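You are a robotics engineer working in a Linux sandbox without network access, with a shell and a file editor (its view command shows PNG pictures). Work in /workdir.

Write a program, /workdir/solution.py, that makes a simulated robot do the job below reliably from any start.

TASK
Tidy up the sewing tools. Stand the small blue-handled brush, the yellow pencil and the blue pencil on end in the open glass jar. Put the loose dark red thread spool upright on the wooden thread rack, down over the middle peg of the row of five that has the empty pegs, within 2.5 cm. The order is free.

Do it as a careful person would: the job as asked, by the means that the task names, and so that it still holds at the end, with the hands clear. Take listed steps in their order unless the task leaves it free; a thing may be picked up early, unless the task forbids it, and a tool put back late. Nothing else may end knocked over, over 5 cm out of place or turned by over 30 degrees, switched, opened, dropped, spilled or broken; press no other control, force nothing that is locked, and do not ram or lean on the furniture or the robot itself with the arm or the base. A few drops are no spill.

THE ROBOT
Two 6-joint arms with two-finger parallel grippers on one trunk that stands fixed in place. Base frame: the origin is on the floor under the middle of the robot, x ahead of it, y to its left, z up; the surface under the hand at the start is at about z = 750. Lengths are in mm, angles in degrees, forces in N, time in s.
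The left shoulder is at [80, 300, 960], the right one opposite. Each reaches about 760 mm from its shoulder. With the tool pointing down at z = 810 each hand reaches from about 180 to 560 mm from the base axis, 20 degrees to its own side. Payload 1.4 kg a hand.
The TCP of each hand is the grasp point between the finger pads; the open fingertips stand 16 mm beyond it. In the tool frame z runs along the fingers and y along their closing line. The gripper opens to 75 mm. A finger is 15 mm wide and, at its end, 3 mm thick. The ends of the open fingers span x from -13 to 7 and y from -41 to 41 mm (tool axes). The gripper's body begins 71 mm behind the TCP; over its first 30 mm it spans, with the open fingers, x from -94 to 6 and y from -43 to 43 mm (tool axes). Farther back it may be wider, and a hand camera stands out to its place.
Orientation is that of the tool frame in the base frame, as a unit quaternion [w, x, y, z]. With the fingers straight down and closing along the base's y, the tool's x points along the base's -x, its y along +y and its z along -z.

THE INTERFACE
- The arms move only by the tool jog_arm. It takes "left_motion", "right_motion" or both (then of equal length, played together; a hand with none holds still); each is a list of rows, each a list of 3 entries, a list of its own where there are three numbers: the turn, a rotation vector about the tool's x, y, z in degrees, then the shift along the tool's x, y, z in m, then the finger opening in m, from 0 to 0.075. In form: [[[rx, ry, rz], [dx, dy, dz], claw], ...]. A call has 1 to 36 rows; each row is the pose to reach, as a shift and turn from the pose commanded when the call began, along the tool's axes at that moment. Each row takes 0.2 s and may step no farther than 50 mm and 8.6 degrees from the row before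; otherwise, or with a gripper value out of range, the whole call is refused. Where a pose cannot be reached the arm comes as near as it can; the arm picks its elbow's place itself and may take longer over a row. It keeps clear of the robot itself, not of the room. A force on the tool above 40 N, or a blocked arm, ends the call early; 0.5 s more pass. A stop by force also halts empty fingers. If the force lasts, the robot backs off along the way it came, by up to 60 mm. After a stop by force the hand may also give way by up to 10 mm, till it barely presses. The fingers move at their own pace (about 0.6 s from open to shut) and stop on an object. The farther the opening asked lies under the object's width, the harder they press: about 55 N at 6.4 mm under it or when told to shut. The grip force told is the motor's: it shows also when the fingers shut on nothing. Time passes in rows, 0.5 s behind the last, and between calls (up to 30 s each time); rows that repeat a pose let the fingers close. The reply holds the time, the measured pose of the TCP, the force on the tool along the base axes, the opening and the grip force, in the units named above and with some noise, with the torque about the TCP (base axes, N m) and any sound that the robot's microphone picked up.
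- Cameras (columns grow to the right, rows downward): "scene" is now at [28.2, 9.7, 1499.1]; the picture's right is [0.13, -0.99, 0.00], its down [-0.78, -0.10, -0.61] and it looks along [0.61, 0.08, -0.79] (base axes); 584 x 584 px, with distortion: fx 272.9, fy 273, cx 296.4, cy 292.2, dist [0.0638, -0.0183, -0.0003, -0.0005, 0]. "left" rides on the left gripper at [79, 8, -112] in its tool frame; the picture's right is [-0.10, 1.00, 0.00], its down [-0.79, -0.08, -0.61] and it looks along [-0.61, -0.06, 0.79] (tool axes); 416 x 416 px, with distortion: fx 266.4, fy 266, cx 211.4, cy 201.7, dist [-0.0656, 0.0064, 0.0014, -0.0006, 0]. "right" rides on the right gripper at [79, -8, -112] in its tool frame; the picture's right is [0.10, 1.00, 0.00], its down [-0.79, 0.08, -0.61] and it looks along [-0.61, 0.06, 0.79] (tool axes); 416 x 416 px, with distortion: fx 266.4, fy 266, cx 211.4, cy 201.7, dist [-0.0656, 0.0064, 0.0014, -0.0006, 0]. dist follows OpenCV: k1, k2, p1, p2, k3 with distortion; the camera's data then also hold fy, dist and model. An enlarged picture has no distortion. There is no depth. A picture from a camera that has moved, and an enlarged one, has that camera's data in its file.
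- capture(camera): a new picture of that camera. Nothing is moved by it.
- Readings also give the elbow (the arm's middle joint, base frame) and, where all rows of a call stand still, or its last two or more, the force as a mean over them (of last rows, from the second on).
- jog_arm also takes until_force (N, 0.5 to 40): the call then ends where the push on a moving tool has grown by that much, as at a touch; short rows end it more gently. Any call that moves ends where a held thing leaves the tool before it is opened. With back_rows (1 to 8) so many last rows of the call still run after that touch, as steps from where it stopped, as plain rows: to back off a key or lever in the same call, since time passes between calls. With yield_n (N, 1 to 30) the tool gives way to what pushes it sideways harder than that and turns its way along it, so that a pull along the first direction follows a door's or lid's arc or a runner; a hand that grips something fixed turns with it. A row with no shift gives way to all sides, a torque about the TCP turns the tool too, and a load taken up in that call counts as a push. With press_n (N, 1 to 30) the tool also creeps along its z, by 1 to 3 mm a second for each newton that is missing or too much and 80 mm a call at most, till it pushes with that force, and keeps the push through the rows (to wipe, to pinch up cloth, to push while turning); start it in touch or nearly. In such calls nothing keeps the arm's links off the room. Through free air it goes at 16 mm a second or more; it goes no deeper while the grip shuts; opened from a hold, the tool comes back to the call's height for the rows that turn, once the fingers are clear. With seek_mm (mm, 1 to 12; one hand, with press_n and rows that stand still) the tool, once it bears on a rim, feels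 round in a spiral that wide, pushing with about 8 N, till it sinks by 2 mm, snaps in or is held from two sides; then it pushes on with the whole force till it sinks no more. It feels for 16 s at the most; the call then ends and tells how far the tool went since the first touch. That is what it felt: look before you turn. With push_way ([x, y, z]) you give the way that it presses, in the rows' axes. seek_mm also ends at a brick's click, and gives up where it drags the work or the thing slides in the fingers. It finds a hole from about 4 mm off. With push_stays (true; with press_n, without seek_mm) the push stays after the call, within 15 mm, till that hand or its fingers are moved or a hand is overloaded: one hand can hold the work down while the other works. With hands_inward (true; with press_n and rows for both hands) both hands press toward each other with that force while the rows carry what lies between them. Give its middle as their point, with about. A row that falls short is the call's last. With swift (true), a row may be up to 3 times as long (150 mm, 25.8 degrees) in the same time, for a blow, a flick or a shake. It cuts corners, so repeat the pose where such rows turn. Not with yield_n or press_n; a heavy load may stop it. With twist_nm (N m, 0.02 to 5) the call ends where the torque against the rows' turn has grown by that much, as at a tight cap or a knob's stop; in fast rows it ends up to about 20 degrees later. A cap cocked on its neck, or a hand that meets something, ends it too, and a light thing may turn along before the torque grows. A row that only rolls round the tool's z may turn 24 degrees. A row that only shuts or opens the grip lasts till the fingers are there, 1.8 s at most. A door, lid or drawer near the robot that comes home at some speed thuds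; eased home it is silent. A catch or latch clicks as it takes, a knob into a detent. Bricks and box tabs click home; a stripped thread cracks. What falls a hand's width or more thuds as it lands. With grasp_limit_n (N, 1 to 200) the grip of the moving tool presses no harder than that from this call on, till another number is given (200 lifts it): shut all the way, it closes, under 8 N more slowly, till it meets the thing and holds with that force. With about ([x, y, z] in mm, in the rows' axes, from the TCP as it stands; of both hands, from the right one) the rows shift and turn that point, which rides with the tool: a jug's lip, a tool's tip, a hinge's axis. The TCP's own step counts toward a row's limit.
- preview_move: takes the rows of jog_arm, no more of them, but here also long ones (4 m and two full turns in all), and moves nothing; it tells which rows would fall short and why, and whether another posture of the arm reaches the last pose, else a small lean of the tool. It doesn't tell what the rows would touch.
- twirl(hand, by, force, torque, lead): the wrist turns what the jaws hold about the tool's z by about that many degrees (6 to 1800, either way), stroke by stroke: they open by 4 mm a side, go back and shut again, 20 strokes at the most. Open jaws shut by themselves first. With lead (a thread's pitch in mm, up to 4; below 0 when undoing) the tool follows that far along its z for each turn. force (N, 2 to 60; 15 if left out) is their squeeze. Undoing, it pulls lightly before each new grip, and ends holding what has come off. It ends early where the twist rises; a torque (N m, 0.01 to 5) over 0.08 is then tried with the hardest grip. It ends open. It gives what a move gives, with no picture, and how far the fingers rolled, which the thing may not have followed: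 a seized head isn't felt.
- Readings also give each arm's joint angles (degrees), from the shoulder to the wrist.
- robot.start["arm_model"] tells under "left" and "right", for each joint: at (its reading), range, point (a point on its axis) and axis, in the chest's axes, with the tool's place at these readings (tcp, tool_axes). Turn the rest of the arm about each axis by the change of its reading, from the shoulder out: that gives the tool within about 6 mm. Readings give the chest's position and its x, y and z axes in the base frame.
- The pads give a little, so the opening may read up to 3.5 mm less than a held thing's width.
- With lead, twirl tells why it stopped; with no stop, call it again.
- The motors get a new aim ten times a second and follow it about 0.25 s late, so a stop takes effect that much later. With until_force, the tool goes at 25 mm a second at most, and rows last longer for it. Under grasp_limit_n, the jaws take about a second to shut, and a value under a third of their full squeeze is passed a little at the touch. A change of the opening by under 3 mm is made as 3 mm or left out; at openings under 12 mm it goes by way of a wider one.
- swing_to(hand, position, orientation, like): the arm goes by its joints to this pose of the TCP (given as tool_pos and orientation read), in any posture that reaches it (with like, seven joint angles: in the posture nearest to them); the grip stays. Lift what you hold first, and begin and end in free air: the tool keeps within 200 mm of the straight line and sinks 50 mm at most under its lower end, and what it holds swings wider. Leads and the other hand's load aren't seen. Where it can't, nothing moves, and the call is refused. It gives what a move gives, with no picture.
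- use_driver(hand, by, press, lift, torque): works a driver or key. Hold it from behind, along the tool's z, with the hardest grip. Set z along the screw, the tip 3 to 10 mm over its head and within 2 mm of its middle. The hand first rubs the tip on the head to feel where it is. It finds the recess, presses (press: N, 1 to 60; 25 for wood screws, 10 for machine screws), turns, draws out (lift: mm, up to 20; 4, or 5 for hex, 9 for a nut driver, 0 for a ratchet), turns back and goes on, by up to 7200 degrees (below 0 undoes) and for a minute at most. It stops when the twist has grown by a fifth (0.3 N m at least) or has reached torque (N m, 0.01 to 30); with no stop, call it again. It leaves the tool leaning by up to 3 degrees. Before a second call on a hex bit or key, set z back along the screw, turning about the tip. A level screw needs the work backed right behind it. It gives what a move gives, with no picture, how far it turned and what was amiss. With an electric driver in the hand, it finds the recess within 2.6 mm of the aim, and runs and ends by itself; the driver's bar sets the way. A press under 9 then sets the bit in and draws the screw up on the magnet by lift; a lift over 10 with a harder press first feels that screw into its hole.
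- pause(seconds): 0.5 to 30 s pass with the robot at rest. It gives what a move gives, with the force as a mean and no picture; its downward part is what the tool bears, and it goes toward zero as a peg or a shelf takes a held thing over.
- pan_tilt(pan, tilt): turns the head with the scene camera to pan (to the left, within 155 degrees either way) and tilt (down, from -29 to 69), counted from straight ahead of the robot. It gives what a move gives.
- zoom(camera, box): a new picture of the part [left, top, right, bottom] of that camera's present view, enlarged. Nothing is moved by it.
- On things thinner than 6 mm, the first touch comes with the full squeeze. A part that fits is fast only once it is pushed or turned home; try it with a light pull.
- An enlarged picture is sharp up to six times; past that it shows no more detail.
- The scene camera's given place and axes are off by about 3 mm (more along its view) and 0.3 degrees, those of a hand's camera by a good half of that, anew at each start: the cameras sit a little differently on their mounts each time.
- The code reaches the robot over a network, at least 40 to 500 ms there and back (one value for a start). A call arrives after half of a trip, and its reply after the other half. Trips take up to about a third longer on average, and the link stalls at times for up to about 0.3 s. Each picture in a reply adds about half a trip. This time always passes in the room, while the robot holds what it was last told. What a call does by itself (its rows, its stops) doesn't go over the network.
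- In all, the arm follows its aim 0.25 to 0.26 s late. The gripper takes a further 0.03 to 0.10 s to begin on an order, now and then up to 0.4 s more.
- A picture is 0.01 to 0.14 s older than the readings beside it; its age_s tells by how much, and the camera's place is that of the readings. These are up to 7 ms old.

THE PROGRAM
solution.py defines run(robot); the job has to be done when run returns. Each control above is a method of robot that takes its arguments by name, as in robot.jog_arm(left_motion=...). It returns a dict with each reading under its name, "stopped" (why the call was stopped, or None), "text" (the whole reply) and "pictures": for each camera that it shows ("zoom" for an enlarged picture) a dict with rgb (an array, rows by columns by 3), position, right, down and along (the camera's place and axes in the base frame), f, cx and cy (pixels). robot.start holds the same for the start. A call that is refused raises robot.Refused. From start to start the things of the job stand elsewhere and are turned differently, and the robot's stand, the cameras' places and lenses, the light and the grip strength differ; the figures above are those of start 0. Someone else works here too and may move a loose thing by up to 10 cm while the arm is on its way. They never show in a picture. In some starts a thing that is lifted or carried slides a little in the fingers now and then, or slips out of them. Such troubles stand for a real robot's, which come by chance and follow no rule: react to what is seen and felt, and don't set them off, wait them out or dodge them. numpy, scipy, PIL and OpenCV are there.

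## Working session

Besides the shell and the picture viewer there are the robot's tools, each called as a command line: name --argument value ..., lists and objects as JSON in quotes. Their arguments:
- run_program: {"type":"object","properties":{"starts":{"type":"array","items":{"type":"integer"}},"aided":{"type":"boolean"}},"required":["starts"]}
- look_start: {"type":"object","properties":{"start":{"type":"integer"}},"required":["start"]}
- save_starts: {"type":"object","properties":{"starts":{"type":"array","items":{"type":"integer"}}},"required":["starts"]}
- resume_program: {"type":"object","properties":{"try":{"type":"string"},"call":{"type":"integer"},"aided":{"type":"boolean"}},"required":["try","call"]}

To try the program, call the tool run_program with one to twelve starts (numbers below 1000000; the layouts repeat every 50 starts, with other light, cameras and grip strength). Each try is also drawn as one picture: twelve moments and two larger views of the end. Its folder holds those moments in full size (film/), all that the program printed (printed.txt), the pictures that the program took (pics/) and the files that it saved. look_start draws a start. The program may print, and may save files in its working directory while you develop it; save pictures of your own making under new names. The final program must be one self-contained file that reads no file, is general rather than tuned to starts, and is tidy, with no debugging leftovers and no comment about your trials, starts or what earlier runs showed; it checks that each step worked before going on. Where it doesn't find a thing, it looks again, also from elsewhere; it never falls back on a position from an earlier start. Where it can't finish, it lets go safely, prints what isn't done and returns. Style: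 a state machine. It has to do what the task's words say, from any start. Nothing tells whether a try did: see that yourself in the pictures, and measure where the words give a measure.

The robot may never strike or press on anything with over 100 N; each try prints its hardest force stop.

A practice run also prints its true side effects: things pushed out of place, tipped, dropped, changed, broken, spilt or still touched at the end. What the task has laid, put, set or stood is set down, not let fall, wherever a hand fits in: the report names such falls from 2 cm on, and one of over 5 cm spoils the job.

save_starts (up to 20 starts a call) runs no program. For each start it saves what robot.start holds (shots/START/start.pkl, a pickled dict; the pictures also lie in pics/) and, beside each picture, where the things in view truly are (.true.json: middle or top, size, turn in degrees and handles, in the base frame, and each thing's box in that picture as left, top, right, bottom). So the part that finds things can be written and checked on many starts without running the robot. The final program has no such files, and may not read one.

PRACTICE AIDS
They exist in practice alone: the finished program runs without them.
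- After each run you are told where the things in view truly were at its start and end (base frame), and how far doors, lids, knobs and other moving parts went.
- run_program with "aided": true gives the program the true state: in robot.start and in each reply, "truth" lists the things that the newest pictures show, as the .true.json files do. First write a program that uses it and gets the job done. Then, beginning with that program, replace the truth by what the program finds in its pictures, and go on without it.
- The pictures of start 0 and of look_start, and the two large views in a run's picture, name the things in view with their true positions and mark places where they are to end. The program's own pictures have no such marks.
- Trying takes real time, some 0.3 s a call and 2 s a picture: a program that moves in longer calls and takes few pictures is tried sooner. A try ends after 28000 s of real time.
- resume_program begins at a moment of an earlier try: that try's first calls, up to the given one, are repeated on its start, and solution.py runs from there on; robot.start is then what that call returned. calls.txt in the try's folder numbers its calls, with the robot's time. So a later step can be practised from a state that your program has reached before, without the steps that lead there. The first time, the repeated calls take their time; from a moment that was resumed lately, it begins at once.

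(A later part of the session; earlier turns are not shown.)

```bash
cd /workdir && wc -l src/*.py && cat dev/build.sh && cat src/a_base.py src/b_sight.py
```

```text
  519 src/a_base.py
  165 src/b_sight.py
  454 src/c_find.py
  297 src/d_plan.py
  397 src/e_job.py
 1832 total
#!/bin/bash
# build.sh extra...: solution.py = src/*.py + extra
cd /workdir
python3 - <<'PY'
import glob
open('solution.py','w').write('\n\n\n'.join(open(f).read().strip('\n') for f in sorted(glob.glob('src/*.py')))+'\n')
PY
if [ -n "$1" ]; then echo "import sys" >> solution.py; cat "$@" >> solution.py; fi
python3 -c "import ast;ast.parse(open('/workdir/solution.py').read())"
"""Tidy up the sewing tools: brush and pencils into the jar, the loose spool onto its peg.

The scene camera maps the table. Each arm then finds its true pose by matching the wood grain
in its hand camera against that map. A state machine (class Job) takes the things one by one,
looks again before every grasp and every insertion, and checks each step before it goes on.

Lengths are in mm. Angles are in radians in the arithmetic and in degrees where so named.
A pose is a 4 x 4 matrix in the base frame.
"""
import copy
import functools
import itertools
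import math
from dataclasses import dataclass

import cv2
import numpy as np
from scipy.spatial.transform import Rotation

TABLE = 750.0
UP = np.array([0.0, 0.0, 1.0])
DEG = math.pi / 180


# --------------------------------------------------------------------------------- geometry

def unit(v):
    v = np.asarray(v, float)
    return v / np.maximum(np.linalg.norm(v, axis=-1, keepdims=True), 1e-9)


def turn(vector):
    return cv2.Rodrigues(np.asarray(vector, float))[0]


def pose(position=(0, 0, 0), axes=None):
    matrix = np.eye(4)
    matrix[:3, 3] = position
    if axes is not None:
        matrix[:3, :3] = axes
    return matrix


def inverse(matrix):
    return pose(-matrix[:3, :3].T @ matrix[:3, 3], matrix[:3, :3].T)


def carry(matrix, points):
    return np.asarray(points, float) @ matrix[:3, :3].T + matrix[:3, 3]


def shifted(matrix, shift):
    return pose(shift) @ matrix


def nudge(six):
    """A small pose change from three shifts and a rotation vector."""
    return pose(six[:3], turn(six[3:]))


def heading(angle):
    return np.array([math.cos(angle), math.sin(angle), 0.0])


def bearing(vector):
    return math.atan2(vector[1], vector[0])


def level(point, z):
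    return np.array([point[0], point[1], z], float)


def tool_axes(yaw, pitch):
    """Fingers down at pitch 0; more pitch points them toward yaw and lowers the hand camera."""
    return turn(UP * yaw) @ turn([0, -pitch, 0]) @ np.diag([-1.0, 1.0, -1.0])


def circle(radius, count, z=0.0):
    angles = np.arange(count) * 2 * math.pi / count
    return np.stack([radius * np.cos(angles), radius * np.sin(angles), np.full(count, z)], 1)


def robust_fit(residual, start, mean, covariance, scales):
    """Gauss-Newton with a Gaussian prior and Cauchy weights; gives the fit and its covariance."""
    prior = np.linalg.inv(covariance)
    steps = np.diag(1e-3 * np.sqrt(np.diag(covariance)))
    x = np.array(start, float)
    information = prior
    for scale in scales:
        r = residual(x)
        slope = np.stack([(residual(x + step) - r) / step.sum() for step in steps], 1)
        weight = 1 / (1 + (r / scale) ** 2)
        information = prior + slope.T @ (weight[:, None] * slope)
        x -= np.linalg.solve(information, slope.T @ (weight * r) + prior @ (x - mean))
    return x, np.linalg.inv(information)


# --------------------------------------------------------------------------------- pictures

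def camera_pose(picture):
    u, _, v = np.linalg.svd(np.stack([picture[k] for k in ("right", "down", "along")], 1))
    return pose(picture["position"], u @ v)


class View:
    """A picture, the pose of its camera and a mask of the pixels that are to be left out."""

    def __init__(self, picture, placed):
        self.picture = picture
        self.pose = placed
        self.rgb = np.asarray(picture["rgb"], np.float32)
        self.focal = np.array([picture["f"], picture.get("fy", picture["f"])], float)
        self.middle = np.array([picture["cx"], picture["cy"]], float)
        self.dist = np.asarray(picture.get("dist", np.zeros(5)), float)
        self.size = np.array(self.rgb.shape[1::-1])
        self.cover = np.zeros(self.rgb.shape[:2], np.uint8)

    @property
    def eye(self):
        return self.pose[:3, 3]

    def project(self, points):
        """Pixels of points; those behind or far beside the camera land outside the picture."""
        local = (np.asarray(points, float) - self.eye) @ self.pose[:3, :3]
        depth = np.maximum(local[..., 2], 1e-3)
        x, y = local[..., 0] / depth, local[..., 1] / depth
        k1, k2, p1, p2, k3 = self.dist
        r2 = np.minimum(x * x + y * y, 3.0)
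        radial = 1 + r2 * (k1 + r2 * (k2 + r2 * k3))
        x, y = np.clip(x, -9, 9), np.clip(y, -9, 9)
        bent = np.stack([x * radial + 2 * p1 * x * y + p2 * (r2 + 2 * x * x),
                         y * radial + 2 * p2 * x * y + p1 * (r2 + 2 * y * y)], -1)
        return bent * self.focal + self.middle

    def local_rays(self, pixels):
        flat = (np.asarray(pixels, float).reshape(-1, 1, 2) - self.middle) / self.focal
        flat = cv2.undistortPoints(flat, np.eye(3), self.dist)[:, 0]
        return np.c_[flat, np.ones(len(flat))]

    def margin(self, pixels):
        """How far inside the picture these pixels lie."""
        return np.minimum(pixels, self.size - 1 - pixels).min(-1)

    def sample(self, pixels, image=None):
        image = self.rgb if image is None else image
        grid = np.asarray(pixels, np.float32)
        return cv2.remap(image, grid[..., 0], grid[..., 1], cv2.INTER_LINEAR,
                         borderMode=cv2.BORDER_REPLICATE)

    def shows(self, pixels):
        return (self.margin(pixels) > 2) & (self.sample(pixels, self.cover) == 0)

    def without(self, solids, margin=2.5):
        """This view with what the convex solids hide left out, and a margin in mm round it."""
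        view = copy.copy(self)
        view.cover = self.cover.copy()
        for points in solids:
            depth = (points - self.eye) @ self.pose[:3, 2]
            if depth.min() > 25:
                outline = cv2.convexHull(np.rint(self.project(points)).astype(np.int32))
                cv2.fillConvexPoly(view.cover, outline, 1)
                thickness = int(1 + 2 * margin * self.focal[0] / depth.mean())
                cv2.polylines(view.cover, [outline], True, 1, thickness)
        return view


def meet_level(eye, rays, z):
    return eye + rays * ((z - eye[2]) / rays[..., 2:])


class Sheet:
    """Pictures laid onto a plane at 1 mm a cell: rows along its x, columns along its y."""

    def __init__(self, views, plane, rows, columns):
        self.plane = plane
        self.corner = np.array([rows[0], columns[0]], float)
        cells = np.stack(np.meshgrid(np.arange(rows[1] - rows[0]),
                                     np.arange(columns[1] - columns[0]), indexing="ij"), -1)
        self.points = self.place(cells)
        total = np.zeros(self.points.shape, np.float32)
        weights = np.zeros(self.points.shape[:2], np.float32)
        for view in views:
            pixels = view.project(self.points)
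            weight = np.minimum(view.margin(pixels), 60).astype(np.float32) * view.shows(pixels)
            total += view.sample(pixels) * weight[..., None]
            weights += weight
        self.seen = weights > 0
        self.rgb = total / np.maximum(weights, 1e-6)[..., None]

    @classmethod
    def around(cls, views, middle, radius):
        reach = (-int(radius), int(radius) + 1)
        return cls(views, pose(middle), reach, reach)

    def without(self, rod):
        """This sheet with the cells left out that a rod, if one is given, lies on."""
        sheet = copy.copy(self)
        if rod is not None:
            sheet.seen = self.seen & (rod.distance(self.points) > 1.5)
        return sheet

    def place(self, cells):
        flat = np.asarray(cells, float) + self.corner
        return flat @ self.plane[:3, :2].T + self.plane[:3, 3]

    def cell(self, points):
        return carry(inverse(self.plane), points)[..., :2] - self.corner

    def at(self, image, points):
        """The nearest cells' values; zero off the sheet."""
        cells = np.rint(self.cell(points)).astype(int)
        inside = ((cells >= 0) & (cells < image.shape[:2])).all(-1)
        cells = cells * inside[..., None]
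        return image[cells[..., 0], cells[..., 1]] * inside


def blur(image, sigma):
    return cv2.GaussianBlur(np.asarray(image, np.float32), (0, 0), sigma)


def disc(radius):
    return cv2.getStructuringElement(cv2.MORPH_ELLIPSE, (2 * radius + 1, 2 * radius + 1))


def shrink(mask, radius):
    return cv2.erode(mask.astype(np.uint8), disc(radius)) > 0


def grow(mask, radius):
    return cv2.dilate(mask.astype(np.uint8), disc(radius)) > 0


def tones(rgb):
    """Log brightness, log red over green and log green over blue."""
    logs = np.log(np.asarray(rgb, np.float32) + 8)
    return np.stack([logs.mean(-1), logs[..., 0] - logs[..., 1], logs[..., 1] - logs[..., 2]], -1)


# -------------------------------------------------------------------------------------- arms

FINGER_TIP = 15.0


def solid(first, second, step):
    """Points that fill the space between two rectangles, each given as x0, x1, y0, y1, z."""
    def spread(low, high):
        return np.linspace(low, high, 1 + math.ceil(np.max(np.abs(np.subtract(high, low))) / step))

    return np.array([(x, y, z) for x0, x1, y0, y1, z in spread(first, second)
                     for x in spread(x0, x1) for y in spread(y0, y1)])


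@functools.lru_cache(maxsize=None)
def hand_parts(opening):
    """Convex pieces of the hand in the tool frame: fingers, body, motor, camera and wrist."""
    profile = [(FINGER_TIP, -4, 3), (0, -16, 5), (-15, -29, 7), (-30, -42, 12), (-45, -62, 20),
               (-60, -97, 28)]
    parts = []
    for side in (-1, 1):
        cuts = [(front, 6.5, side * opening / 2, side * (opening / 2 + thick), z)
                for z, front, thick in profile]
        parts += [solid(a, b, 6 if a[4] >= 0 else 12) for a, b in zip(cuts, cuts[1:])]
    boxes = [(-97, 6.5, 46, -60, -92), (-72, -16, 28, -92, -150), (-14, 80, 12, -118, -134),
             (74, 103, 24, -109, -139)]
    parts += [solid((x0, x1, -y, y, z0), (x0, x1, -y, y, z1), 15) for x0, x1, y, z0, z1 in boxes]
    parts.append(np.vstack([circle(80, 24, z) for z in (-165, -200, -235)]) + [-44, 0, 0])
    return parts


@functools.lru_cache(maxsize=None)
def hand_points(opening):
    return np.vstack(hand_parts(opening))


class Kinematics:
    """A six-joint arm: base turn, three pitches in one plane, a side tilt and a roll."""

    JOINTS = [0, 1, 3, 4, 5, 6]
    DOWN = np.diag([-1.0, 1.0, -1.0])

    def __init__(self, model, chest):
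        at = np.radians(model["at"])[self.JOINTS]
        points = np.array(model["point"])[self.JOINTS] + chest
        self.limits = np.radians(model["range"])[self.JOINTS]
        self.sense = math.copysign(1.0, model["axis"][0][2])
        self.base = level(points[0], points[1][2])
        local = (points - self.base) @ turn(UP * self.sense * at[0])
        upper, fore = local[2] - local[1], local[3] - local[2]
        self.shoulder = local[1][0]
        self.upper, self.fore = np.linalg.norm(upper), np.linalg.norm(fore)
        self.crook = at[1] + at[2] - math.atan2(fore[0], fore[2])
        self.wrist = (local[4] - local[3]) @ self.link(at[1:4].sum())
        self.tool = np.zeros(3)
        self.tool = np.array(model["tool_axes"]) @ (model["tcp"] + chest - self.forward(at)[:3, 3])

    @staticmethod
    def link(pitch):
        return np.array([math.sin(pitch), 0.0, math.cos(pitch)])

    def chain(self, q):
        """Shoulder, elbow, wrist and wrist cross, and the tool's axes."""
        swing = turn(UP * self.sense * q[0])
        pitch = q[1] + q[2] + q[3]
        links = np.array([[self.shoulder, 0, 0], self.upper * self.link(q[1]),
                          self.fore * self.link(q[1] + q[2] - self.crook),
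                          self.wrist * self.link(pitch)])
        axes = (swing @ turn([0, pitch - math.pi, 0])
                @ turn([self.sense * (math.pi / 2 - q[4]), 0, 0])
                @ turn(-UP * self.sense * q[5]) @ self.DOWN)
        return self.base + np.cumsum(links, 0) @ swing.T, axes

    def forward(self, q):
        points, axes = self.chain(q)
        return pose(points[3] + axes @ self.tool, axes)

    def solve(self, target):
        """Joint angles for a pose, or None where it is out of reach. Limits are not applied."""
        cross = carry(target, -self.tool) - self.base
        swing = bearing(cross)
        m = turn(-UP * swing) @ target[:3, :3] @ self.DOWN
        pitch = math.atan2(m[0, 2], m[2, 2]) + math.pi
        tilt = math.asin(np.clip(-m[1, 2], -1, 1))
        roll = math.atan2(m[1, 0], m[1, 1])
        wrist = (np.array([math.hypot(cross[0], cross[1]) - self.shoulder, 0, cross[2]])
                 - self.wrist * self.link(pitch))
        cosine = (wrist @ wrist - self.upper ** 2 - self.fore ** 2) / (2 * self.upper * self.fore)
        if abs(cosine) >= 1:
            return None
        bend = math.acos(cosine)
        first = math.atan2(wrist[0], wrist[2]) - math.atan2(self.fore * math.sin(bend),
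                                                            self.upper + self.fore * cosine)
        second = bend + self.crook
        return np.array([self.sense * swing, first, second, pitch - first - second,
                         math.pi / 2 - self.sense * tilt, -self.sense * roll])

    def loads(self, q):
        """Rough gravity torques (N m) on the shoulder, elbow, wrist pitch and wrist tilt."""
        points, axes = self.chain(q)
        hand = points[3] + axes @ [0, 0, 50]
        masses = np.array([1.5, 1.0, 0.4, 1.0])
        middles = np.array([points[:2].mean(0), points[1:3].mean(0), points[2], hand])
        out = heading(self.sense * q[0])
        torques = [masses[k:] @ ((middles[k:] - points[k]) @ out) for k in range(3)]
        across = (hand - points[3]) @ np.cross(UP, out)
        torques.append(-self.sense * math.cos(q[1] + q[2] + q[3]) * across * masses[3])
        return np.array(torques) * 9.81e-3

    def within_limits(self, q):
        return q is not None and ((q > self.limits[:, 0] - DEG) & (q < self.limits[:, 1] + DEG)).all()

    def room(self, q):
        """Degrees that the tightest joint has left; a nearly straight elbow counts as a limit."""
        if q is None:
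            return -math.inf
        spare = np.minimum(q - self.limits[:, 0], self.limits[:, 1] - q) / DEG
        return min(spare.min(), (q[2] - self.crook) / DEG - 20, spare[4] - 15)


class Calibration:
    """A Kalman filter over the errors of the scene camera's place and of both arms' readings."""

    SCENE = slice(0, 6)
    OFFSET, SLACK, FLEX, MOUNT, STAND = slice(0, 6), slice(6, 12), slice(12, 16), slice(16, 22), slice(22, 25)
    ARM = {"left": slice(6, 31), "right": slice(31, 56)}
< truncated lines 381-389 >
... arm_mean, arm_mean]
        self.covariance = np.diag(np.r_[3, 3, 4, [0.3 * DEG] * 3, arm_spread, arm_spread] ** 2)

    def scene_pose(self, told, state=None):
        return told @ nudge((self.state if state is None else state)[self.SCENE])

    def joint_error(self, arm, q, state=None):
        own = (self.state if state is None else state)[self.ARM[arm.side]]
        return own[self.OFFSET] + own[self.SLACK] + np.r_[0, own[self.FLEX] * arm.kin.loads(q), 0]

    def stand(self, arm, state=None):
        return (self.state if state is None else state)[self.ARM[arm.side]][self.STAND]

    def tool(self, arm, q, state=None):
        return shifted(arm.kin.forward(q + self.joint_error(arm, q, state)), self.stand(arm, state))

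    def hand_camera(self, arm, q, state=None):
        own = (self.state if state is None else state)[self.ARM[arm.side]]
        return self.tool(arm, q, state) @ arm.mount @ nudge(own[self.MOUNT])

    def forget_slack(self, side, travelled):
        """The part of the error that belongs to one posture fades as the arm moves on."""
        keep = math.exp(-travelled / (30 * DEG))
        index = np.arange(len(self.state))[self.ARM[side]][self.SLACK]
        self.state[index] *= keep
        self.covariance[index, :] *= keep
        self.covariance[:, index] *= keep
        self.covariance[index, index] += (1 - keep ** 2) * self.SLACK_SPREAD ** 2


class Arm:
    """Moves one arm in true coordinates, leading each joint by the width of its friction."""

    FRICTION = np.array([0.2, 0.78, 0.43, 0.3, 0.3, 0.28]) * DEG
    MAX_ROWS = 36

    def __init__(self, robot, side, calibration):
        start = robot.start
        self.robot, self.side, self.calibration = robot, side, calibration
        self.kin = Kinematics(start["arm_model"][side], np.array(start["chest position"]))
        self.reply = start
        self.mount = inverse(self.read_pose()) @ camera_pose(start["pictures"][side])
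        self.aim = self.q
        self.claw = 75.0

    def read_pose(self):
        w, x, y, z = self.reply[self.side + "_orientation"]
        return pose(self.reply[self.side + "_tool_pos"],
                    Rotation.from_quat([x, y, z, w]).as_matrix())

    @property
    def q(self):
        q = self.kin.solve(self.read_pose())
        return np.radians(self.reply[self.side + "_joint angles"])[self.kin.JOINTS] if q is None else q

    @property
    def opening(self):
        return self.reply[self.side + "_opening"]

    def pose_at(self, q):
        return self.calibration.tool(self, q)

    @property
    def pose(self):
        return self.pose_at(self.q)

    def solids(self):
        """The pieces of the hand where they are now, but for the roomy hull of the wrist."""
        tool = self.pose
        return [carry(tool, part) for part in hand_parts(round(self.opening))[:-1]]

    def solve(self, target):
        """The joint readings at which the tool truly stands at target, or None."""
        true = self.kin.solve(shifted(target, -self.calibration.stand(self)))
        if true is None:
            return None
        q = true - self.calibration.joint_error(self, true)
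        return true - self.calibration.joint_error(self, q)

    def play(self, aims):
        """Send joint aims as rows. False where the robot ended the call early or fell short."""
        aims = np.clip(aims, self.kin.limits[:, 0] + DEG, self.kin.limits[:, 1] - DEG)
        for first in range(0, len(aims), self.MAX_ROWS):
            part = aims[first:first + self.MAX_ROWS]
            back = inverse(self.kin.forward(self.aim))
            steps = [back @ self.kin.forward(aim) for aim in part]
            rows = [[Rotation.from_matrix(step[:3, :3]).as_rotvec(degrees=True).tolist(),
                     (step[:3, 3] / 1000).tolist(), self.claw / 1000] for step in steps]
            self.reply = self.robot.jog_arm(**{self.side + "_motion": rows})
            self.aim = part[-1]
            if self.reply["stopped"] or "out of reach" in self.reply["text"]:
                self.take_up()
                return False
        return True

    def take_up(self):
        """Where the commanded pose is in doubt, make it the pose that is read."""
        here = self.read_pose()
        x, y, z, w = Rotation.from_matrix(here[:3, :3]).as_quat().tolist()
        self.aim = self.q
        try:
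            self.reply = self.robot.swing_to(hand=self.side, position=here[:3, 3].tolist(),
                                             orientation=[w, x, y, z])
        except self.robot.Refused:
            pass

    def follow(self, path, speed=150.0):
        """Go through joint waypoints from the present posture, at about speed mm/s at most."""
        path = np.array([self.q, *path])
        poses = [self.kin.forward(q) for q in path]
        effort = [max(np.linalg.norm(b[:3, 3] - a[:3, 3]), 280 * np.abs(q1 - q0).max(),
                      330 * np.linalg.norm(cv2.Rodrigues(a[:3, :3].T @ b[:3, :3])[0]), 1e-3)
                  for a, b, q0, q1 in zip(poses, poses[1:], path, path[1:])]
        marks = np.r_[0, np.cumsum(effort)]
        count = math.ceil(marks[-1] / (0.2 * speed) * math.pi / 2)
        eased = marks[-1] * (1 - np.cos(np.arange(1, count + 1) * math.pi / count)) / 2
        wanted = np.stack([np.interp(eased, marks, joint) for joint in path.T], 1)
        lead = np.clip(self.aim - path[0], -self.FRICTION, self.FRICTION)
        aims = []
        for before, q in zip([path[0], *wanted], wanted):
            lead = np.clip(lead + 6 * (q - before), -self.FRICTION, self.FRICTION)
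            aims.append(q + lead)
        return self.play(aims + aims[-1:])

    def line(self, target, start=None):
        """Joint waypoints along the straight way to target, or None where it can't be gone."""
        start = self.pose if start is None else start
        shift = target[:3, 3] - start[:3, 3]
        twist = Rotation.from_matrix(target[:3, :3] @ start[:3, :3].T).as_rotvec()
        count = math.ceil(max(np.linalg.norm(shift) / 12, np.linalg.norm(twist) / (4 * DEG), 1))
        path = [self.solve(pose(start[:3, 3] + t * shift, turn(t * twist) @ start[:3, :3]))
                for t in np.arange(1, count + 1) / count]
        return path if all(self.kin.within_limits(q) for q in path) else None

    def glide(self, target, speed=100.0):
        path = self.line(target)
        return path is not None and self.follow(path, speed)

    def miss(self, target):
        return np.linalg.norm(self.pose[:3, 3] - target[:3, 3])

    def grip(self, opening):
        rows = 2 + math.ceil(abs(opening - self.opening) / 20)
        self.claw = float(opening)
        return self.play([self.aim] * rows)


# ------------------------------------------------------------------------------- the cameras

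class Sight:
    """Takes pictures, keeps the map of the table and calibrates the arms against it."""

    AREA = ((220, 840), (-520, 520))
    MAP_SPOTS = [(x, y, TABLE) for x in (400, 660) for y in (-390, -130, 130, 390)]

    def __init__(self, robot, calibration):
        self.robot, self.calibration = robot, calibration
        self.whole = robot.start["pictures"]["scene"]
        self.map = self.map_eye = self.map_grain = None
        self.map_bare = self.map_free = self.map_roomy = None
        self.wood = {}
        self.last_posture = {}

    def aim_head(self, pan=0.0, tilt=55.0):
        self.robot.pan_tilt(pan=pan, tilt=tilt)
        self.whole = self.robot.capture(camera="scene")["pictures"]["scene"]

    def placed(self, picture):
        return View(picture, self.calibration.scene_pose(camera_pose(picture)))

    def zoom(self, camera, whole, point, radius):
        half = whole.focal[0] * radius / np.linalg.norm(point - whole.eye)
        half = int(min(half, whole.size.min() / 2 - 1))
        u, v = np.clip(np.rint(whole.project(point)), half, whole.size - 1 - half).astype(int).tolist()
        reply = self.robot.zoom(camera=camera, box=[u - half, v - half, u + half, v + half])
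        return reply["pictures"]["zoom"]

    def scene(self, point, radius=180):
        """An enlarged scene picture round a point."""
        return self.placed(self.zoom("scene", self.placed(self.whole), np.array(point, float), radius))

    def survey(self):
        return [self.scene(spot) for spot in self.MAP_SPOTS]

    def make_map(self, views):
        """The table's top: its bare wood, its grain, and where it is free of all but thin things."""
        as_told = [View(view.picture, camera_pose(view.picture)) for view in views]
        self.map = Sheet(as_told, pose(UP * TABLE), *self.AREA)
        self.map_eye = as_told[0].pose
        tone = tones(blur(self.map.rgb, 1.2))
        x, y = self.map.points[..., 0], self.map.points[..., 1]
        middle = self.map.seen & (abs(x - 470) < 110) & (abs(y) < 350)
        self.wood = dict.fromkeys(("scene", "left", "right"), np.median(tone[middle], 0))
        self.map_bare = self.map.seen & self.woodlike(tone, self.wood["scene"])
        self.map_free = shrink(grow(self.map_bare, 9), 11)
        self.map_roomy = shrink(self.map_free, 29)
        self.map_grain = self.grain(self.map.rgb, shrink(self.map_bare, 2))

    @staticmethod
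    def woodlike(tone, wood):
        light, red, green = np.moveaxis(tone - wood, -1, 0)
        return (light > -0.65) & (light < 0.5) & (abs(red) < 0.09) & (abs(green) < 0.11)

    @staticmethod
    def grain(rgb, valid):
        """The fine texture of the valid cells, brought to an even contrast."""
        weight = valid.astype(np.float32)

        def smooth(image, sigma):
            return blur(image * weight, sigma) / np.maximum(blur(weight, sigma), 1e-3)

        light = tones(rgb)[..., 0]
        fine = np.clip(smooth(light, 1.2) - smooth(light, 6), -0.06, 0.06)
        return fine / np.sqrt(smooth(fine * fine, 10) + 1e-5) * weight

    def hand(self, arm):
        """A picture of the hand's camera, and whether the table's grain confirmed its pose."""
        picture = self.robot.capture(camera=arm.side)["pictures"][arm.side]
        q = self.posture(arm, picture)
        matched = self.align(arm, picture, q)
        return View(picture, self.calibration.hand_camera(arm, q)).without(arm.solids()), matched

    @staticmethod
    def posture(arm, picture):
        q = arm.kin.solve(camera_pose(picture) @ inverse(arm.mount))
        return arm.q if q is None else q

    def align(self, arm, picture, q):
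        cal = self.calibration
        first = arm.side not in self.last_posture
        if not first:
            cal.forget_slack(arm.side, np.linalg.norm(q - self.last_posture[arm.side]) + 0.2 * DEG)
            self.last_posture[arm.side] = q
        for twist in (0, 3, -3, 6, -6) if first else (0,):
            state = cal.state.copy()
            state[cal.ARM[arm.side].start + 5] += twist * DEG
            passes = [(42, 28), (12, 22), (5, 20)] if first else [(14, 24), (5, 20)]
            fit = self.fit_grain(arm, picture, q, state, passes)
            if fit is not None:
                cal.state, cal.covariance = fit
                self.last_posture[arm.side] = q
                return True
        return False

    def fit_grain(self, arm, picture, q, state, passes):
        cal = self.calibration
        for reach, half in passes:
            view = View(picture, cal.hand_camera(arm, q, state))
            scene = cal.scene_pose(self.map_eye, state)
            found = self.match_grain(arm.side, view, scene, reach, half)
            if len(found[0]) < 12:
                return None
            hand_rays, scene_rays, sharpness = found

            def residual(x):
                ends = [meet_level(eye[:3, 3], rays @ eye[:3, :3].T, TABLE)[:, :2]
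                        for eye, rays in ((cal.hand_camera(arm, q, x), hand_rays),
                                          (cal.scene_pose(self.map_eye, x), scene_rays))]
                return np.einsum("nij,nj->ni", sharpness, ends[0] - ends[1]).ravel()

            scales = np.geomspace(reach / 3, 0.6, 8 if reach > 20 else 4)
            state, covariance = robust_fit(residual, state, cal.state, cal.covariance, scales)
        agreeing = np.abs(residual(state)).reshape(-1, 2).max(1) < 0.7
        return (state, covariance) if agreeing.sum() >= 20 and agreeing.mean() > 0.6 else None

    def match_grain(self, side, view, scene, reach, half):
        """Patches of bare table found in both the hand picture and the map, as pairs of rays."""
        def map_rays(points):
            return (points - self.map_eye[:3, 3]) @ self.map_eye[:3, :3]

        points = meet_level(scene[:3, 3], map_rays(self.map.points) @ scene[:3, :3].T, TABLE)
        pixels = view.project(points)
        near = np.linalg.norm(points - view.eye, axis=-1) < min(380, 3.2 * (view.eye[2] - TABLE))
        valid = self.map_bare & near & (view.margin(pixels) > 3) & (pixels[..., 1] < 0.7 * view.size[1])
        clear = valid & (pixels[..., 1] < 0.38 * view.size[1])
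        pairs = []
        if clear.sum() > 2000:
            rgb = view.sample(pixels)
            tone = tones(blur(rgb, 1.2))
            self.wood[side] = np.median(tone[clear], 0)
            valid = shrink(valid & self.woodlike(tone, self.wood[side]), 2)
            texture = self.grain(rgb, valid)
            cover = cv2.blur(valid.astype(np.float32), (2 * half + 1, 2 * half + 1))
            edge = reach + half
            spots = np.argwhere((valid & (cover > 0.7))[edge:-edge:12, edge:-edge:12]) * 12 + edge
            for i, j in spots:
                peak = self.best_shift(self.map_grain[i - edge:i + edge + 1, j - edge:j + edge + 1],
                                       texture[i - half:i + half + 1, j - half:j + half + 1])
                if peak is not None:
                    pairs.append((pixels[i, j], self.map.place([i, j] + peak[0] - reach), peak[1]))
        if not pairs:
            return [], [], []
        pixels, places, sharpness = (np.array(column) for column in zip(*pairs))
        return view.local_rays(pixels), map_rays(places), sharpness

    @staticmethod
    def best_shift(region, patch):
        """Where patch fits region best, and a matrix that weighs a miss by the peak's sharpness."""
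        score = cv2.matchTemplate(region, patch, cv2.TM_CCOEFF_NORMED)
        i, j = np.unravel_index(score.argmax(), score.shape)
        if score[i, j] < 0.45 or min(i, j) == 0 or max(i, j) == len(score) - 1:
            return None
        s = score[i - 1:i + 2, j - 1:j + 2].astype(float)
        mixed = (s[0, 2] + s[2, 0] - s[0, 0] - s[2, 2]) / 4
        bend = np.array([[2 * s[1, 1] - s[0, 1] - s[2, 1], mixed], [mixed, 2 * s[1, 1] - s[1, 0] - s[1, 2]]])
        values, vectors = np.linalg.eigh(bend)
        if values[0] < 1e-4:
            return None
        offset = np.linalg.solve(bend, [(s[2, 1] - s[0, 1]) / 2, (s[1, 2] - s[1, 0]) / 2])
        return [i, j] + np.clip(offset, -1, 1), (vectors * np.sqrt(values / values[1])).T
```

```bash
cd /workdir && cat src/c_find.py
```

```text
# ---------------------------------------------------------------------------- finding things

def ramp(value, low, high):
    return np.clip((value - low) / (high - low), 0, 1).astype(np.float32)


class Colours:
    """How much each cell of an image has each colour, judged against the table's wood."""

    def __init__(self, rgb, wood):
        light, red, green = np.moveaxis(tones(blur(rgb, 0.7)) - wood, -1, 0)
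        red_level = light + (2 * red + green) / 3
        cool = -red - green
        self.blue = (np.maximum(ramp(cool, 0.52, 0.8), ramp(cool, 0.4, 0.62) * ramp(-light, 0.15, 0.45))
                     * ramp(0.35 * red - green, 0.0, 0.12) * ramp(-red, 0.15, 0.28))
        self.glare = ramp(light, 0.12, 0.35) * ramp(-red, 0.03, 0.12)
        self.yellow = ramp(green - red, 0.4, 0.7) * ramp(light, -0.9, -0.6)
        self.gold = ramp(green - red, 0.1, 0.5)
        self.orange = ramp(green, 0.15, 0.3) * ramp(red, 0.03, 0.12) * ramp(light, -0.8, -0.55)
        self.pink = ramp(red - green, 0.15, 0.3) * ramp(red_level, -0.2, 0.1)
        self.dark_red = ramp(red, 0.45, 0.7) * ramp(-red_level, -0.55, -0.35)
        self.white = ramp(light, 0.1, 0.35) * ramp(-abs(red + 0.12), -0.3, -0.2) * ramp(-green, -0.1, 0.0)
        self.black = ramp(-light, 0.5, 0.9)
        self.light = light


@dataclass(frozen=True)
class Kind:
    """A thing to tidy. A stick has a painted part and a marked end, measured from its butt.

    To get round a thin thing, the fingertips are sent below the table's top by press.
    """
    name: str
    length: float
    width: float
    press: float = 0.0
    paint: str = ""
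    painted: tuple = ()
    mark: str = ""
    marked: tuple = ()


BRUSH = Kind("brush", 102, 10, 4, "blue", (0, 75), "black", (84, 100))
YELLOW_PENCIL = Kind("yellow pencil", 172, 8, 4, "yellow", (22, 157), "pink", (1, 9))
BLUE_PENCIL = Kind("blue pencil", 172, 8, 4, "blue", (22, 157), "pink", (1, 9))
SPOOL = Kind("spool", 56, 29)
STICKS = (BRUSH, YELLOW_PENCIL, BLUE_PENCIL)
STICK_Z = TABLE + 4
SURE_PAINT = {"blue": 0.62, "yellow": 0.3}  # least share of a stick's body that shows its paint

JAR_RADIUS, JAR_MOUTH, JAR_FLOOR, JAR_TOP = 36.0, 24.0, TABLE + 4, TABLE + 93
RING_RADIUS, RING_Z = 28.5, TABLE + 76

SPOOL_RADIUS, SPOOL_LENGTH, THREAD_RADIUS, FLANGE = 14.1, 56.0, 13.25, 4.4
BOARD_Z, PEG_TOP, PEG_RADIUS, PEG_PITCH, ROW_GAP = TABLE + 12, TABLE + 47, 2.75, 40.0, 44.0
PEGS = np.array([(x, k * PEG_PITCH, 0) for x in (0, ROW_GAP) for k in range(-2, 3)])


@dataclass
class Rod:
    """A cylinder or tube: one end, the way to the other, and its size."""
    end: np.ndarray
    way: np.ndarray
    length: float
    radius: float
    bore: float = -math.inf

    def at(self, distance):
        return self.end + np.multiply.outer(distance, self.way)

    @property
    def middle(self):
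        return self.at(self.length / 2)

    @property
    def upright(self):
        return abs(self.way[2]) > 0.7

    def moved(self, matrix):
        return Rod(carry(matrix, self.end), matrix[:3, :3] @ self.way, self.length, self.radius)

    def reversed(self):
        return Rod(self.at(self.length), -self.way, self.length, self.radius)

    def toward(self, way):
        """The same rod, measured from the end that makes it point that way."""
        return self if self.way @ way >= 0 else self.reversed()

    def distance(self, points):
        """How far points lie outside the cylinder; below zero inside it."""
        offset = points - self.end
        along = offset @ self.way
        out = np.sqrt(np.maximum((offset * offset).sum(-1) - along * along, 0))
        radial = np.maximum(out - self.radius, self.bore - out)
        axial = np.abs(along - self.length / 2) - self.length / 2
        return np.where((radial > 0) & (axial > 0), np.hypot(radial, axial), np.maximum(radial, axial))

    def skin(self):
        """Points on the cylinder's surface."""
        side = unit(np.cross(self.way, np.eye(3)[np.abs(self.way).argmin()]))
        ring = circle(self.radius, 8)[:, :2] @ [side, np.cross(self.way, side)]
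        axis = self.at(np.linspace(0, self.length, 1 + round(self.length / 7)))
        return (axis[:, None] + ring).reshape(-1, 3)

    def apart(self, other):
        """How far the ends of two rods are from each other, whichever way round they lie."""
        return min(max(np.linalg.norm(self.end - rod.end),
                       np.linalg.norm(self.at(self.length) - rod.at(rod.length)))
                   for rod in (other, other.reversed()))


def main_line(points):
    middle = points.mean(0)
    return middle, np.linalg.eigh(np.cov((points - middle).T))[1][:, 1]


def thin_lines(mask):
    """Straight thin streaks in a mask, the fullest first."""
    wide = cv2.morphologyEx(mask.astype(np.uint8), cv2.MORPH_OPEN, disc(8)) > 0
    points = np.argwhere(mask & ~wide).astype(float)

    def on(line):
        offset = points - line[0]
        return (abs(offset @ [-line[1][1], line[1][0]]) < 5.5) & (abs(offset @ line[1]) < 120)

    for _ in range(8):
        if len(points) < 60:
            return
        patches = [points[np.linalg.norm(points - seed, axis=1) < 25]
                   for seed in points[::max(1, len(points) // 60)]]
        lines = [main_line(patch) for patch in patches if len(patch) > 20]
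        if not lines:
            return
        line = max(lines, key=lambda candidate: on(candidate).sum())
        for _ in range(3):
            if on(line).sum() > 10:
                line = main_line(points[on(line)])
        yield line
        points = points[~on(line)]


def find_stick(sheet, wood, kind, expected=None):
    """The stick of that kind that lies in the sheet's plane, from its butt, or None.

    With an expected place, a part of the stick is enough, provided it lies near that place.
    """
    colours = Colours(sheet.rgb, wood)
    seen = shrink(sheet.seen, 2)
    paint, mark = getattr(colours, kind.paint) * seen, getattr(colours, kind.mark) * seen
    along, across = np.arange(-220, 221), np.arange(-11, 12)
    core, flank = abs(across) <= 3, abs(across) >= 9
    place = np.arange(-25, kind.length + 25)
    body = (place >= kind.painted[0]) & (place < kind.painted[1])
    cap = (place >= kind.marked[0]) & (place < kind.marked[1])
    best, best_score = None, 0.0
    seeds = paint if expected is None else np.maximum(paint, colours.glare * seen)
    for middle, axis in thin_lines(seeds > 0.5):
        for way in (axis, -axis):
            points = sheet.place(middle + along[:, None, None] * way
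                                 + across[None, :, None] * [-way[1], way[0]])
            visible = sheet.at(seen, points)[:, core].mean(1) > 0.6
            strip = sheet.at(paint, points)
            beside = strip[:, flank].mean(1)
            painted = np.clip(np.sort(strip[:, core], 1)[:, -3:].mean(1) - beside, 0, 1)
            glare = sheet.at(colours.glare, points)[:, core].max(1)
            marked = sheet.at(mark, points)[:, core].mean(1)

            def total(values, part):
                return np.correlate(values * visible, part.astype(float), "valid")

            shown = total(np.ones(len(along)), body)
            score = (total(np.maximum(painted, 0.7 * glare) - 0.45, body) - total(painted, ~body)
                     + 2 * total(marked - 0.3, cap))
            butts = sheet.place(middle + (along[:len(score), None] - place[0]) * way)
            direction = sheet.plane[:3, :2] @ way
            if expected is None:
                needed = np.where(total(marked - 0.15, cap) > 0, 0.2, 0.45)
                good = ((score > needed * shown) & (shown > 0.6 * body.sum())
                        & (total(painted, body) > SURE_PAINT[kind.paint] * shown))
            else:
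                off = np.linalg.norm(butts + direction * kind.length / 2 - expected.middle, axis=1)
                good = (score > 0.28 * shown) & (shown >= 20) & (off < 60) & (direction @ expected.way > 0.6)
                score = score - 0.05 * off
            score = score * good
            if score.max() > best_score:
                best_score = score.max()
                best = Rod(butts[score.argmax()], direction, kind.length, kind.width / 2)
    return best


def find_raised_stick(view, wood, kind, expected, normal):
    """A stick near its expected place, in the plane through that place that is squarest to normal."""
    side = unit(np.cross(normal, expected.way))
    plane = pose(expected.middle, np.c_[expected.way, side, np.cross(expected.way, side)])
    return find_stick(Sheet([view], plane, (-150, 151), (-150, 151)), wood, kind, expected)


def find_held_stick(view, wood, kind, tool, held):
    """A held stick in the tool frame, as a view from the side shows it, or None.

    Its distance from the camera follows from its having to pass between the fingertips.
    """
    rod = find_raised_stick(view, wood, kind, held.moved(tool), tool[:3, 1])
    if rod is None:
        return None
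    rod = rod.moved(inverse(tool))
    pinch = held.at((UP * FINGER_TIP - held.end) @ held.way)
    sight_line = unit(rod.middle - carry(inverse(tool), view.eye))
    across = np.cross(rod.way, [0, 1, 0])
    slope = sight_line @ across
    depth = (pinch - rod.end) @ across * slope / (slope ** 2 + 0.05)
    return rod.moved(pose(sight_line * np.clip(depth, -15, 15)))


def find_standing(looks, kind, jar):
    """The stick of that kind that stands in the jar, as (view, wood) pairs show it, or None."""
    def spots(radius, z):
        grid = np.array([(x, y, 0.0) for x in range(-30, 31, 3) for y in range(-30, 31, 3)])
        return level(jar, z) + grid[np.linalg.norm(grid, axis=1) <= radius]

    def paint(view, wood):
        """How much paint the view shows for each distance along the stick, mouth and foot."""
        scale = view.focal[0] / np.linalg.norm(jar - view.eye)
        painted = getattr(Colours(view.rgb, wood), kind.paint) * (view.cover == 0)
        thin = blur(cv2.morphologyEx(painted, cv2.MORPH_TOPHAT, disc(round(12 * scale))), 1.2 * scale)
        thin = np.pad(thin[1:-1, 1:-1], 1)
        return [view.sample(view.project(feet + distance * ways), thin) for distance in distances.ravel()]

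    feet, mouths = spots(JAR_RADIUS - 5, JAR_FLOOR + 2), spots(JAR_MOUTH, JAR_TOP)
    ways = unit(mouths[:, None] - feet)
    butt_down = np.linspace(*kind.painted, 17)[1:-1]
    distances = np.array([butt_down, kind.length - butt_down[::-1]])
    samples = np.array([paint(*look) for look in looks]).reshape(len(looks), 2, -1, *ways.shape[:2])
    scores = samples.sum((0, 2))
    flipped, i, j = np.unravel_index(scores.argmax(), scores.shape)
    found = samples[:, flipped, :, i, j].max(0)
    if found.mean() < 0.25 or found[-5:].mean() < 0.3:
        return None
    rod = Rod(feet[j], ways[i, j], kind.length, kind.width / 2)
    return rod.reversed() if flipped else rod


def band(inner, outer, size):
    """A kernel that averages over a ring."""
    radius = np.hypot(*np.mgrid[-size:size + 1, -size:size + 1])
    kernel = ramp(radius, inner - 0.5, inner + 0.5) - ramp(radius, outer - 0.5, outer + 0.5)
    return kernel / kernel.sum()


def peaks(sheet, score, least, spacing):
    """The sheet's local best points that score at least so much, the best first."""
    found = []
    top = (score >= cv2.dilate(score, disc(spacing))) & (score > least) & shrink(sheet.seen, 2)
    for i, j in sorted(np.argwhere(top[1:-1, 1:-1]) + 1, key=lambda cell: -score[tuple(cell)]):
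        s = score[i - 1:i + 2, j - 1:j + 2]
        fine = [0.5 * (b - a) / max(2 * m - a - b, 1e-6) for a, m, b in (s[:, 1], s[1])]
        found.append(sheet.place(np.add([i, j], fine)))
    return found


def find_jar(sheet, wood):
    """The middle of the gold ring round the jar's neck, in a sheet at the ring's height."""
    gold = Colours(sheet.rgb, wood).gold * sheet.seen
    thin = cv2.morphologyEx(gold, cv2.MORPH_TOPHAT, disc(4))
    ring = band(RING_RADIUS - 1.5, RING_RADIUS + 1.5, int(RING_RADIUS) + 3)
    found = peaks(sheet, cv2.filter2D(ramp(thin, 0.1, 0.5), -1, ring), 0.4, 20)
    return level(found[0], TABLE) if found else None


def spool_tops(sheet, wood):
    """White discs of a spool's size with a dark hole, in a sheet at their height."""
    colours = Colours(sheet.rgb, wood)
    rim, outside = (cv2.filter2D(colours.white, -1, band(*ring, 20)) for ring in ((12, 14), (16, 18)))
    face, hole = (cv2.filter2D(colours.light, -1, band(*ring, 20)) for ring in ((5, 13), (-1, 3)))
    return peaks(sheet, (rim - 0.7 * outside) * ramp(face - hole, 0.15, 0.6), 0.4, 8)


def find_rack(views, wood, rows, columns):
    """The frame at the foot of the open row's middle peg, its x toward the full row, and the
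    places in that frame of the pegs that bear a spool. None where it isn't seen."""
    tops = np.array(spool_tops(Sheet(views, pose(UP * (BOARD_Z + SPOOL_LENGTH)), rows, columns), wood))
    board = Sheet(views, pose(UP * BOARD_Z), rows, columns)
    orange = Colours(board.rgb, wood).orange
    steps = np.arange(-2, 3)[:, None] * PEG_PITCH
    best, best_score = None, 0.25
    for a, b in itertools.permutations(tops, 2):
        if abs(np.linalg.norm(b - a) - 4 * PEG_PITCH) > 6:
            continue
        gaps = np.linalg.norm(((a + b) / 2 + steps * unit(b - a))[:, None] - tops, axis=-1)
        if (gaps.min(1) < 4).sum() < 4:
            continue
        back = np.cross(unit(b - a), UP)
        frame = pose(level((a + b) / 2 - ROW_GAP * back, BOARD_Z), turn(UP * bearing(back)))
        strip = np.array([(x, y, 0) for x in (-19, -16, -10) for y in range(-90, 91, 5)])
        score = board.at(orange, carry(frame, strip)).mean()
        if score > best_score:
            best, best_score = frame, score
    if best is None:
        return None
    seen = carry(inverse(best), tops) * [1, 1, 0]
    return best, [peg for peg in PEGS if peg[0] > 0 or np.linalg.norm(seen - peg, axis=1).min() < 6]


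def spool_skin(spool, eye):
    """Points of a spool that face the eye: on the thread, and on the white that is lit from above."""
    side = unit(np.cross(spool.way, eye - spool.middle))
    front = np.cross(side, spool.way)
    angles = np.linspace(-1.2, 1.2, 7)[:, None]
    outward = np.cos(angles) * front + np.sin(angles) * side
    axis = spool.at(np.linspace(FLANGE + 2, SPOOL_LENGTH - FLANGE - 3, 8))
    thread = axis[:, None] + THREAD_RADIUS * outward
    if spool.upright:
        white = spool.at(SPOOL_LENGTH) + np.vstack([circle(r, 12) for r in (7.0, SPOOL_RADIUS - 1.5)])
    else:
        white = spool.at(np.array([FLANGE / 2, SPOOL_LENGTH - FLANGE / 2]))[:, None] + SPOOL_RADIUS * outward
    return thread.reshape(-1, 3), white.reshape(-1, 3)


def find_spool(sheet, wood, eye, world):
    """The dark red spool, standing or lying on the table or the rack's board, or None."""
    colours = Colours(sheet.rgb, wood)
    red, white = blur(colours.dark_red * sheet.seen, 1.5), blur(colours.white * sheet.seen, 1.5)

    def best_shift(guess, reach, step):
        steps = np.arange(-reach, reach + 0.1, step)
        shifts = np.array([(x, y, 0) for x in steps for y in steps])
        thread, face = (meet_level(eye, skin + shifts[:, None] - eye, sheet.plane[2, 3])
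                        for skin in spool_skin(guess, eye))
        score = sheet.at(red, thread).mean(1) + sheet.at(white - red, face).mean(1)
        for other in world.racked_spools():
            score *= np.linalg.norm((guess.middle + shifts - other.end)[:, :2], axis=1) > 22
        return score.max(), guess.moved(pose(shifts[score.argmax()]))

    _, _, stats, middles = cv2.connectedComponentsWithStats((red > 0.5).astype(np.uint8))
    guesses = [(SPOOL_LENGTH / 2, UP)] + [(SPOOL_RADIUS, heading(a * DEG)) for a in range(0, 180, 6)]
    found = []
    for middle in middles[1:][stats[1:, cv2.CC_STAT_AREA] > 250]:
        ray = sheet.place(middle[::-1]) - eye
        for (height, way), floor in itertools.product(guesses, (TABLE, BOARD_Z)):
            guess = Rod(meet_level(eye, ray, floor + height) - way * SPOOL_LENGTH / 2, way,
                        SPOOL_LENGTH, SPOOL_RADIUS)
            score, spool = best_shift(best_shift(guess, 21, 3)[1], 2, 0.5)
            if world.floor(spool.middle) == floor:
                found.append((score, spool))
    score, spool = max(found, key=lambda pair: pair[0], default=(0, None))
    return spool if score > 1.05 else None


def from_plain_end(views, spool):
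    """A lying spool, measured from its plain foot. Its top has spokes; one of the two faces the views."""
    spool = spool.toward(views[0].eye - spool.middle)
    plane = pose(spool.at(SPOOL_LENGTH), np.c_[np.cross(UP, spool.way), UP, spool.way])
    face = tones(Sheet(views, plane, (-12, 13), (-12, 13)).rgb)[..., 0]
    return spool if face[band(6.5, 10.5, 12) > 0].std() > 0.16 else spool.reversed()


def arc(middle, way, radius, eye, near):
    """Points along the near or far half of a circle, and the ways in which it runs there."""
    side = unit(np.cross(way, eye - middle))
    front = np.cross(side, way) * (1 if near else -1)
    angles = np.linspace(-1.15, 1.15, 13)[:, None]
    return (middle + radius * (np.cos(angles) * front + np.sin(angles) * side),
            np.cos(angles) * side - np.sin(angles) * front)


def thread_outline(spool, eye):
    """The border of a spool's thread as the eye sees it: points, their ways and an inner point."""
    spool = spool.toward(eye - spool.middle)
    pieces = [arc(spool.at(FLANGE), spool.way, THREAD_RADIUS, eye, True),
              arc(spool.at(SPOOL_LENGTH - FLANGE), spool.way, SPOOL_RADIUS, eye, True)]
    side = unit(np.cross(spool.way, eye - spool.middle))
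    front = np.cross(side, spool.way)
    sine = THREAD_RADIUS / ((eye - spool.middle) @ front)
    for sign in (-1, 1):
        outward = sine * front + sign * math.sqrt(1 - sine ** 2) * side
        line = spool.at(np.linspace(6, 44, 13)) + THREAD_RADIUS * outward
        pieces.append((line, np.tile(spool.way, (len(line), 1))))
    points, ways = (np.vstack(column) for column in zip(*pieces))
    return points, ways, np.tile(spool.middle + THREAD_RADIUS * front, (len(points), 1))


def tops_outline(tops, eye):
    """The borders of the white ends of standing spools: points, their ways and inner points."""
    pieces = [(*arc(top - UP * FLANGE * near, UP, SPOOL_RADIUS, eye, near), np.tile(top, (13, 1)))
              for top in tops for near in (False, True)]
    return tuple(np.vstack(column) for column in zip(*pieces))


def fit_outline(view, image, outline, start, spread, step):
    """Fit x so that outline(x) runs where the image falls off outward by about step.

    Gives x and the share of the visible outline that lies on such an edge.
    """
    x, agreeing = np.array(start, float), 0.0
    for reach in (9.0, 5.0, 3.0, 2.0):
        points, ways, inner = outline(x)
        pixels = view.project(points)
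        normals = unit(view.project(points + ways) - pixels) @ [[0, 1], [-1, 0]]
        normals *= np.sign(((pixels - view.project(inner)) * normals).sum(1, keepdims=True))
        offsets = np.arange(-reach - 1, reach + 1.01, 0.25)
        probes = pixels[:, None] + offsets[:, None] * normals[:, None]
        profile = view.sample(probes, image)
        fall = np.maximum(profile[:, :-8] - profile[:, 8:], 0)
        crest = np.maximum(fall - 0.75 * fall.max(1, keepdims=True), 0) + 1e-9
        crest *= abs(offsets[4:-4] - offsets[4:-4][fall.argmax(1), None]) <= 1.5
        edges = pixels + normals * (crest @ offsets[4:-4] / crest.sum(1))[:, None]
        visible = view.shows(probes).all(1)
        used = visible & (fall.max(1) > step / 3)
        if used.sum() < 15:
            return x, 0.0

        def residual(trial):
            return ((view.project(outline(trial)[0]) - edges) * normals).sum(1)[used]

        x, _ = robust_fit(residual, x, np.zeros(len(x)), np.diag(np.square(spread)),
                          (reach / 2, reach / 4, 0.5))
        agreeing = (abs(residual(x)) < 1).sum() / visible.sum()
    return x, agreeing


def fit_rack(view, rack, pegs):
    """The rack's frame made exact by the white ends of the spools on these pegs, or None."""
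    tops = np.array(pegs) + UP * SPOOL_LENGTH

    def frame(x):
        return rack @ pose(x[:3], turn(UP * x[3]))

    white = blur(np.log(view.rgb.min(-1) + 30), 0.6)
    x, agreeing = fit_outline(view, white, lambda x: tops_outline(carry(frame(x), tops), view.eye),
                              np.zeros(4), [4, 4, 3, DEG], 0.3)
    return frame(x) if agreeing > 0.6 else None


def fit_held_spool(view, tool, held):
    """The spool in the tool frame, made exact by the outline of its thread, or None."""
    def moved(x):
        return held.moved(pose(x[:3], turn([x[4], x[3], 0])))

    def outline(x):
        return thread_outline(moved(x).moved(tool), view.eye)

    def contrast(x):
        points, _, inner = outline(x)
        pixels, inner = view.project(points), view.project(inner)
        inward = 4 * unit(inner - pixels)
        return np.mean(view.sample([pixels + inward], red) - view.sample([pixels - inward], red))

    rgb = blur(view.rgb, 0.8)
    red = np.clip((rgb[..., 0] - rgb[..., 1]) / (rgb[..., 0] + 12), 0.2, 0.6)
    slides = itertools.product(range(-9, 10, 3), [0], range(-9, 10, 3), np.arange(-24, 25, 6) * DEG, [0])
    start = max(slides, key=lambda x: contrast(x) - 0.002 * math.hypot(x[0], x[2], 40 * x[3]))
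    x, agreeing = fit_outline(View(view.picture, view.pose), red, outline, start,
                              [3, 3, 3, 5 * DEG, DEG], 0.25)
    return moved(x) if agreeing > 0.6 else None
```

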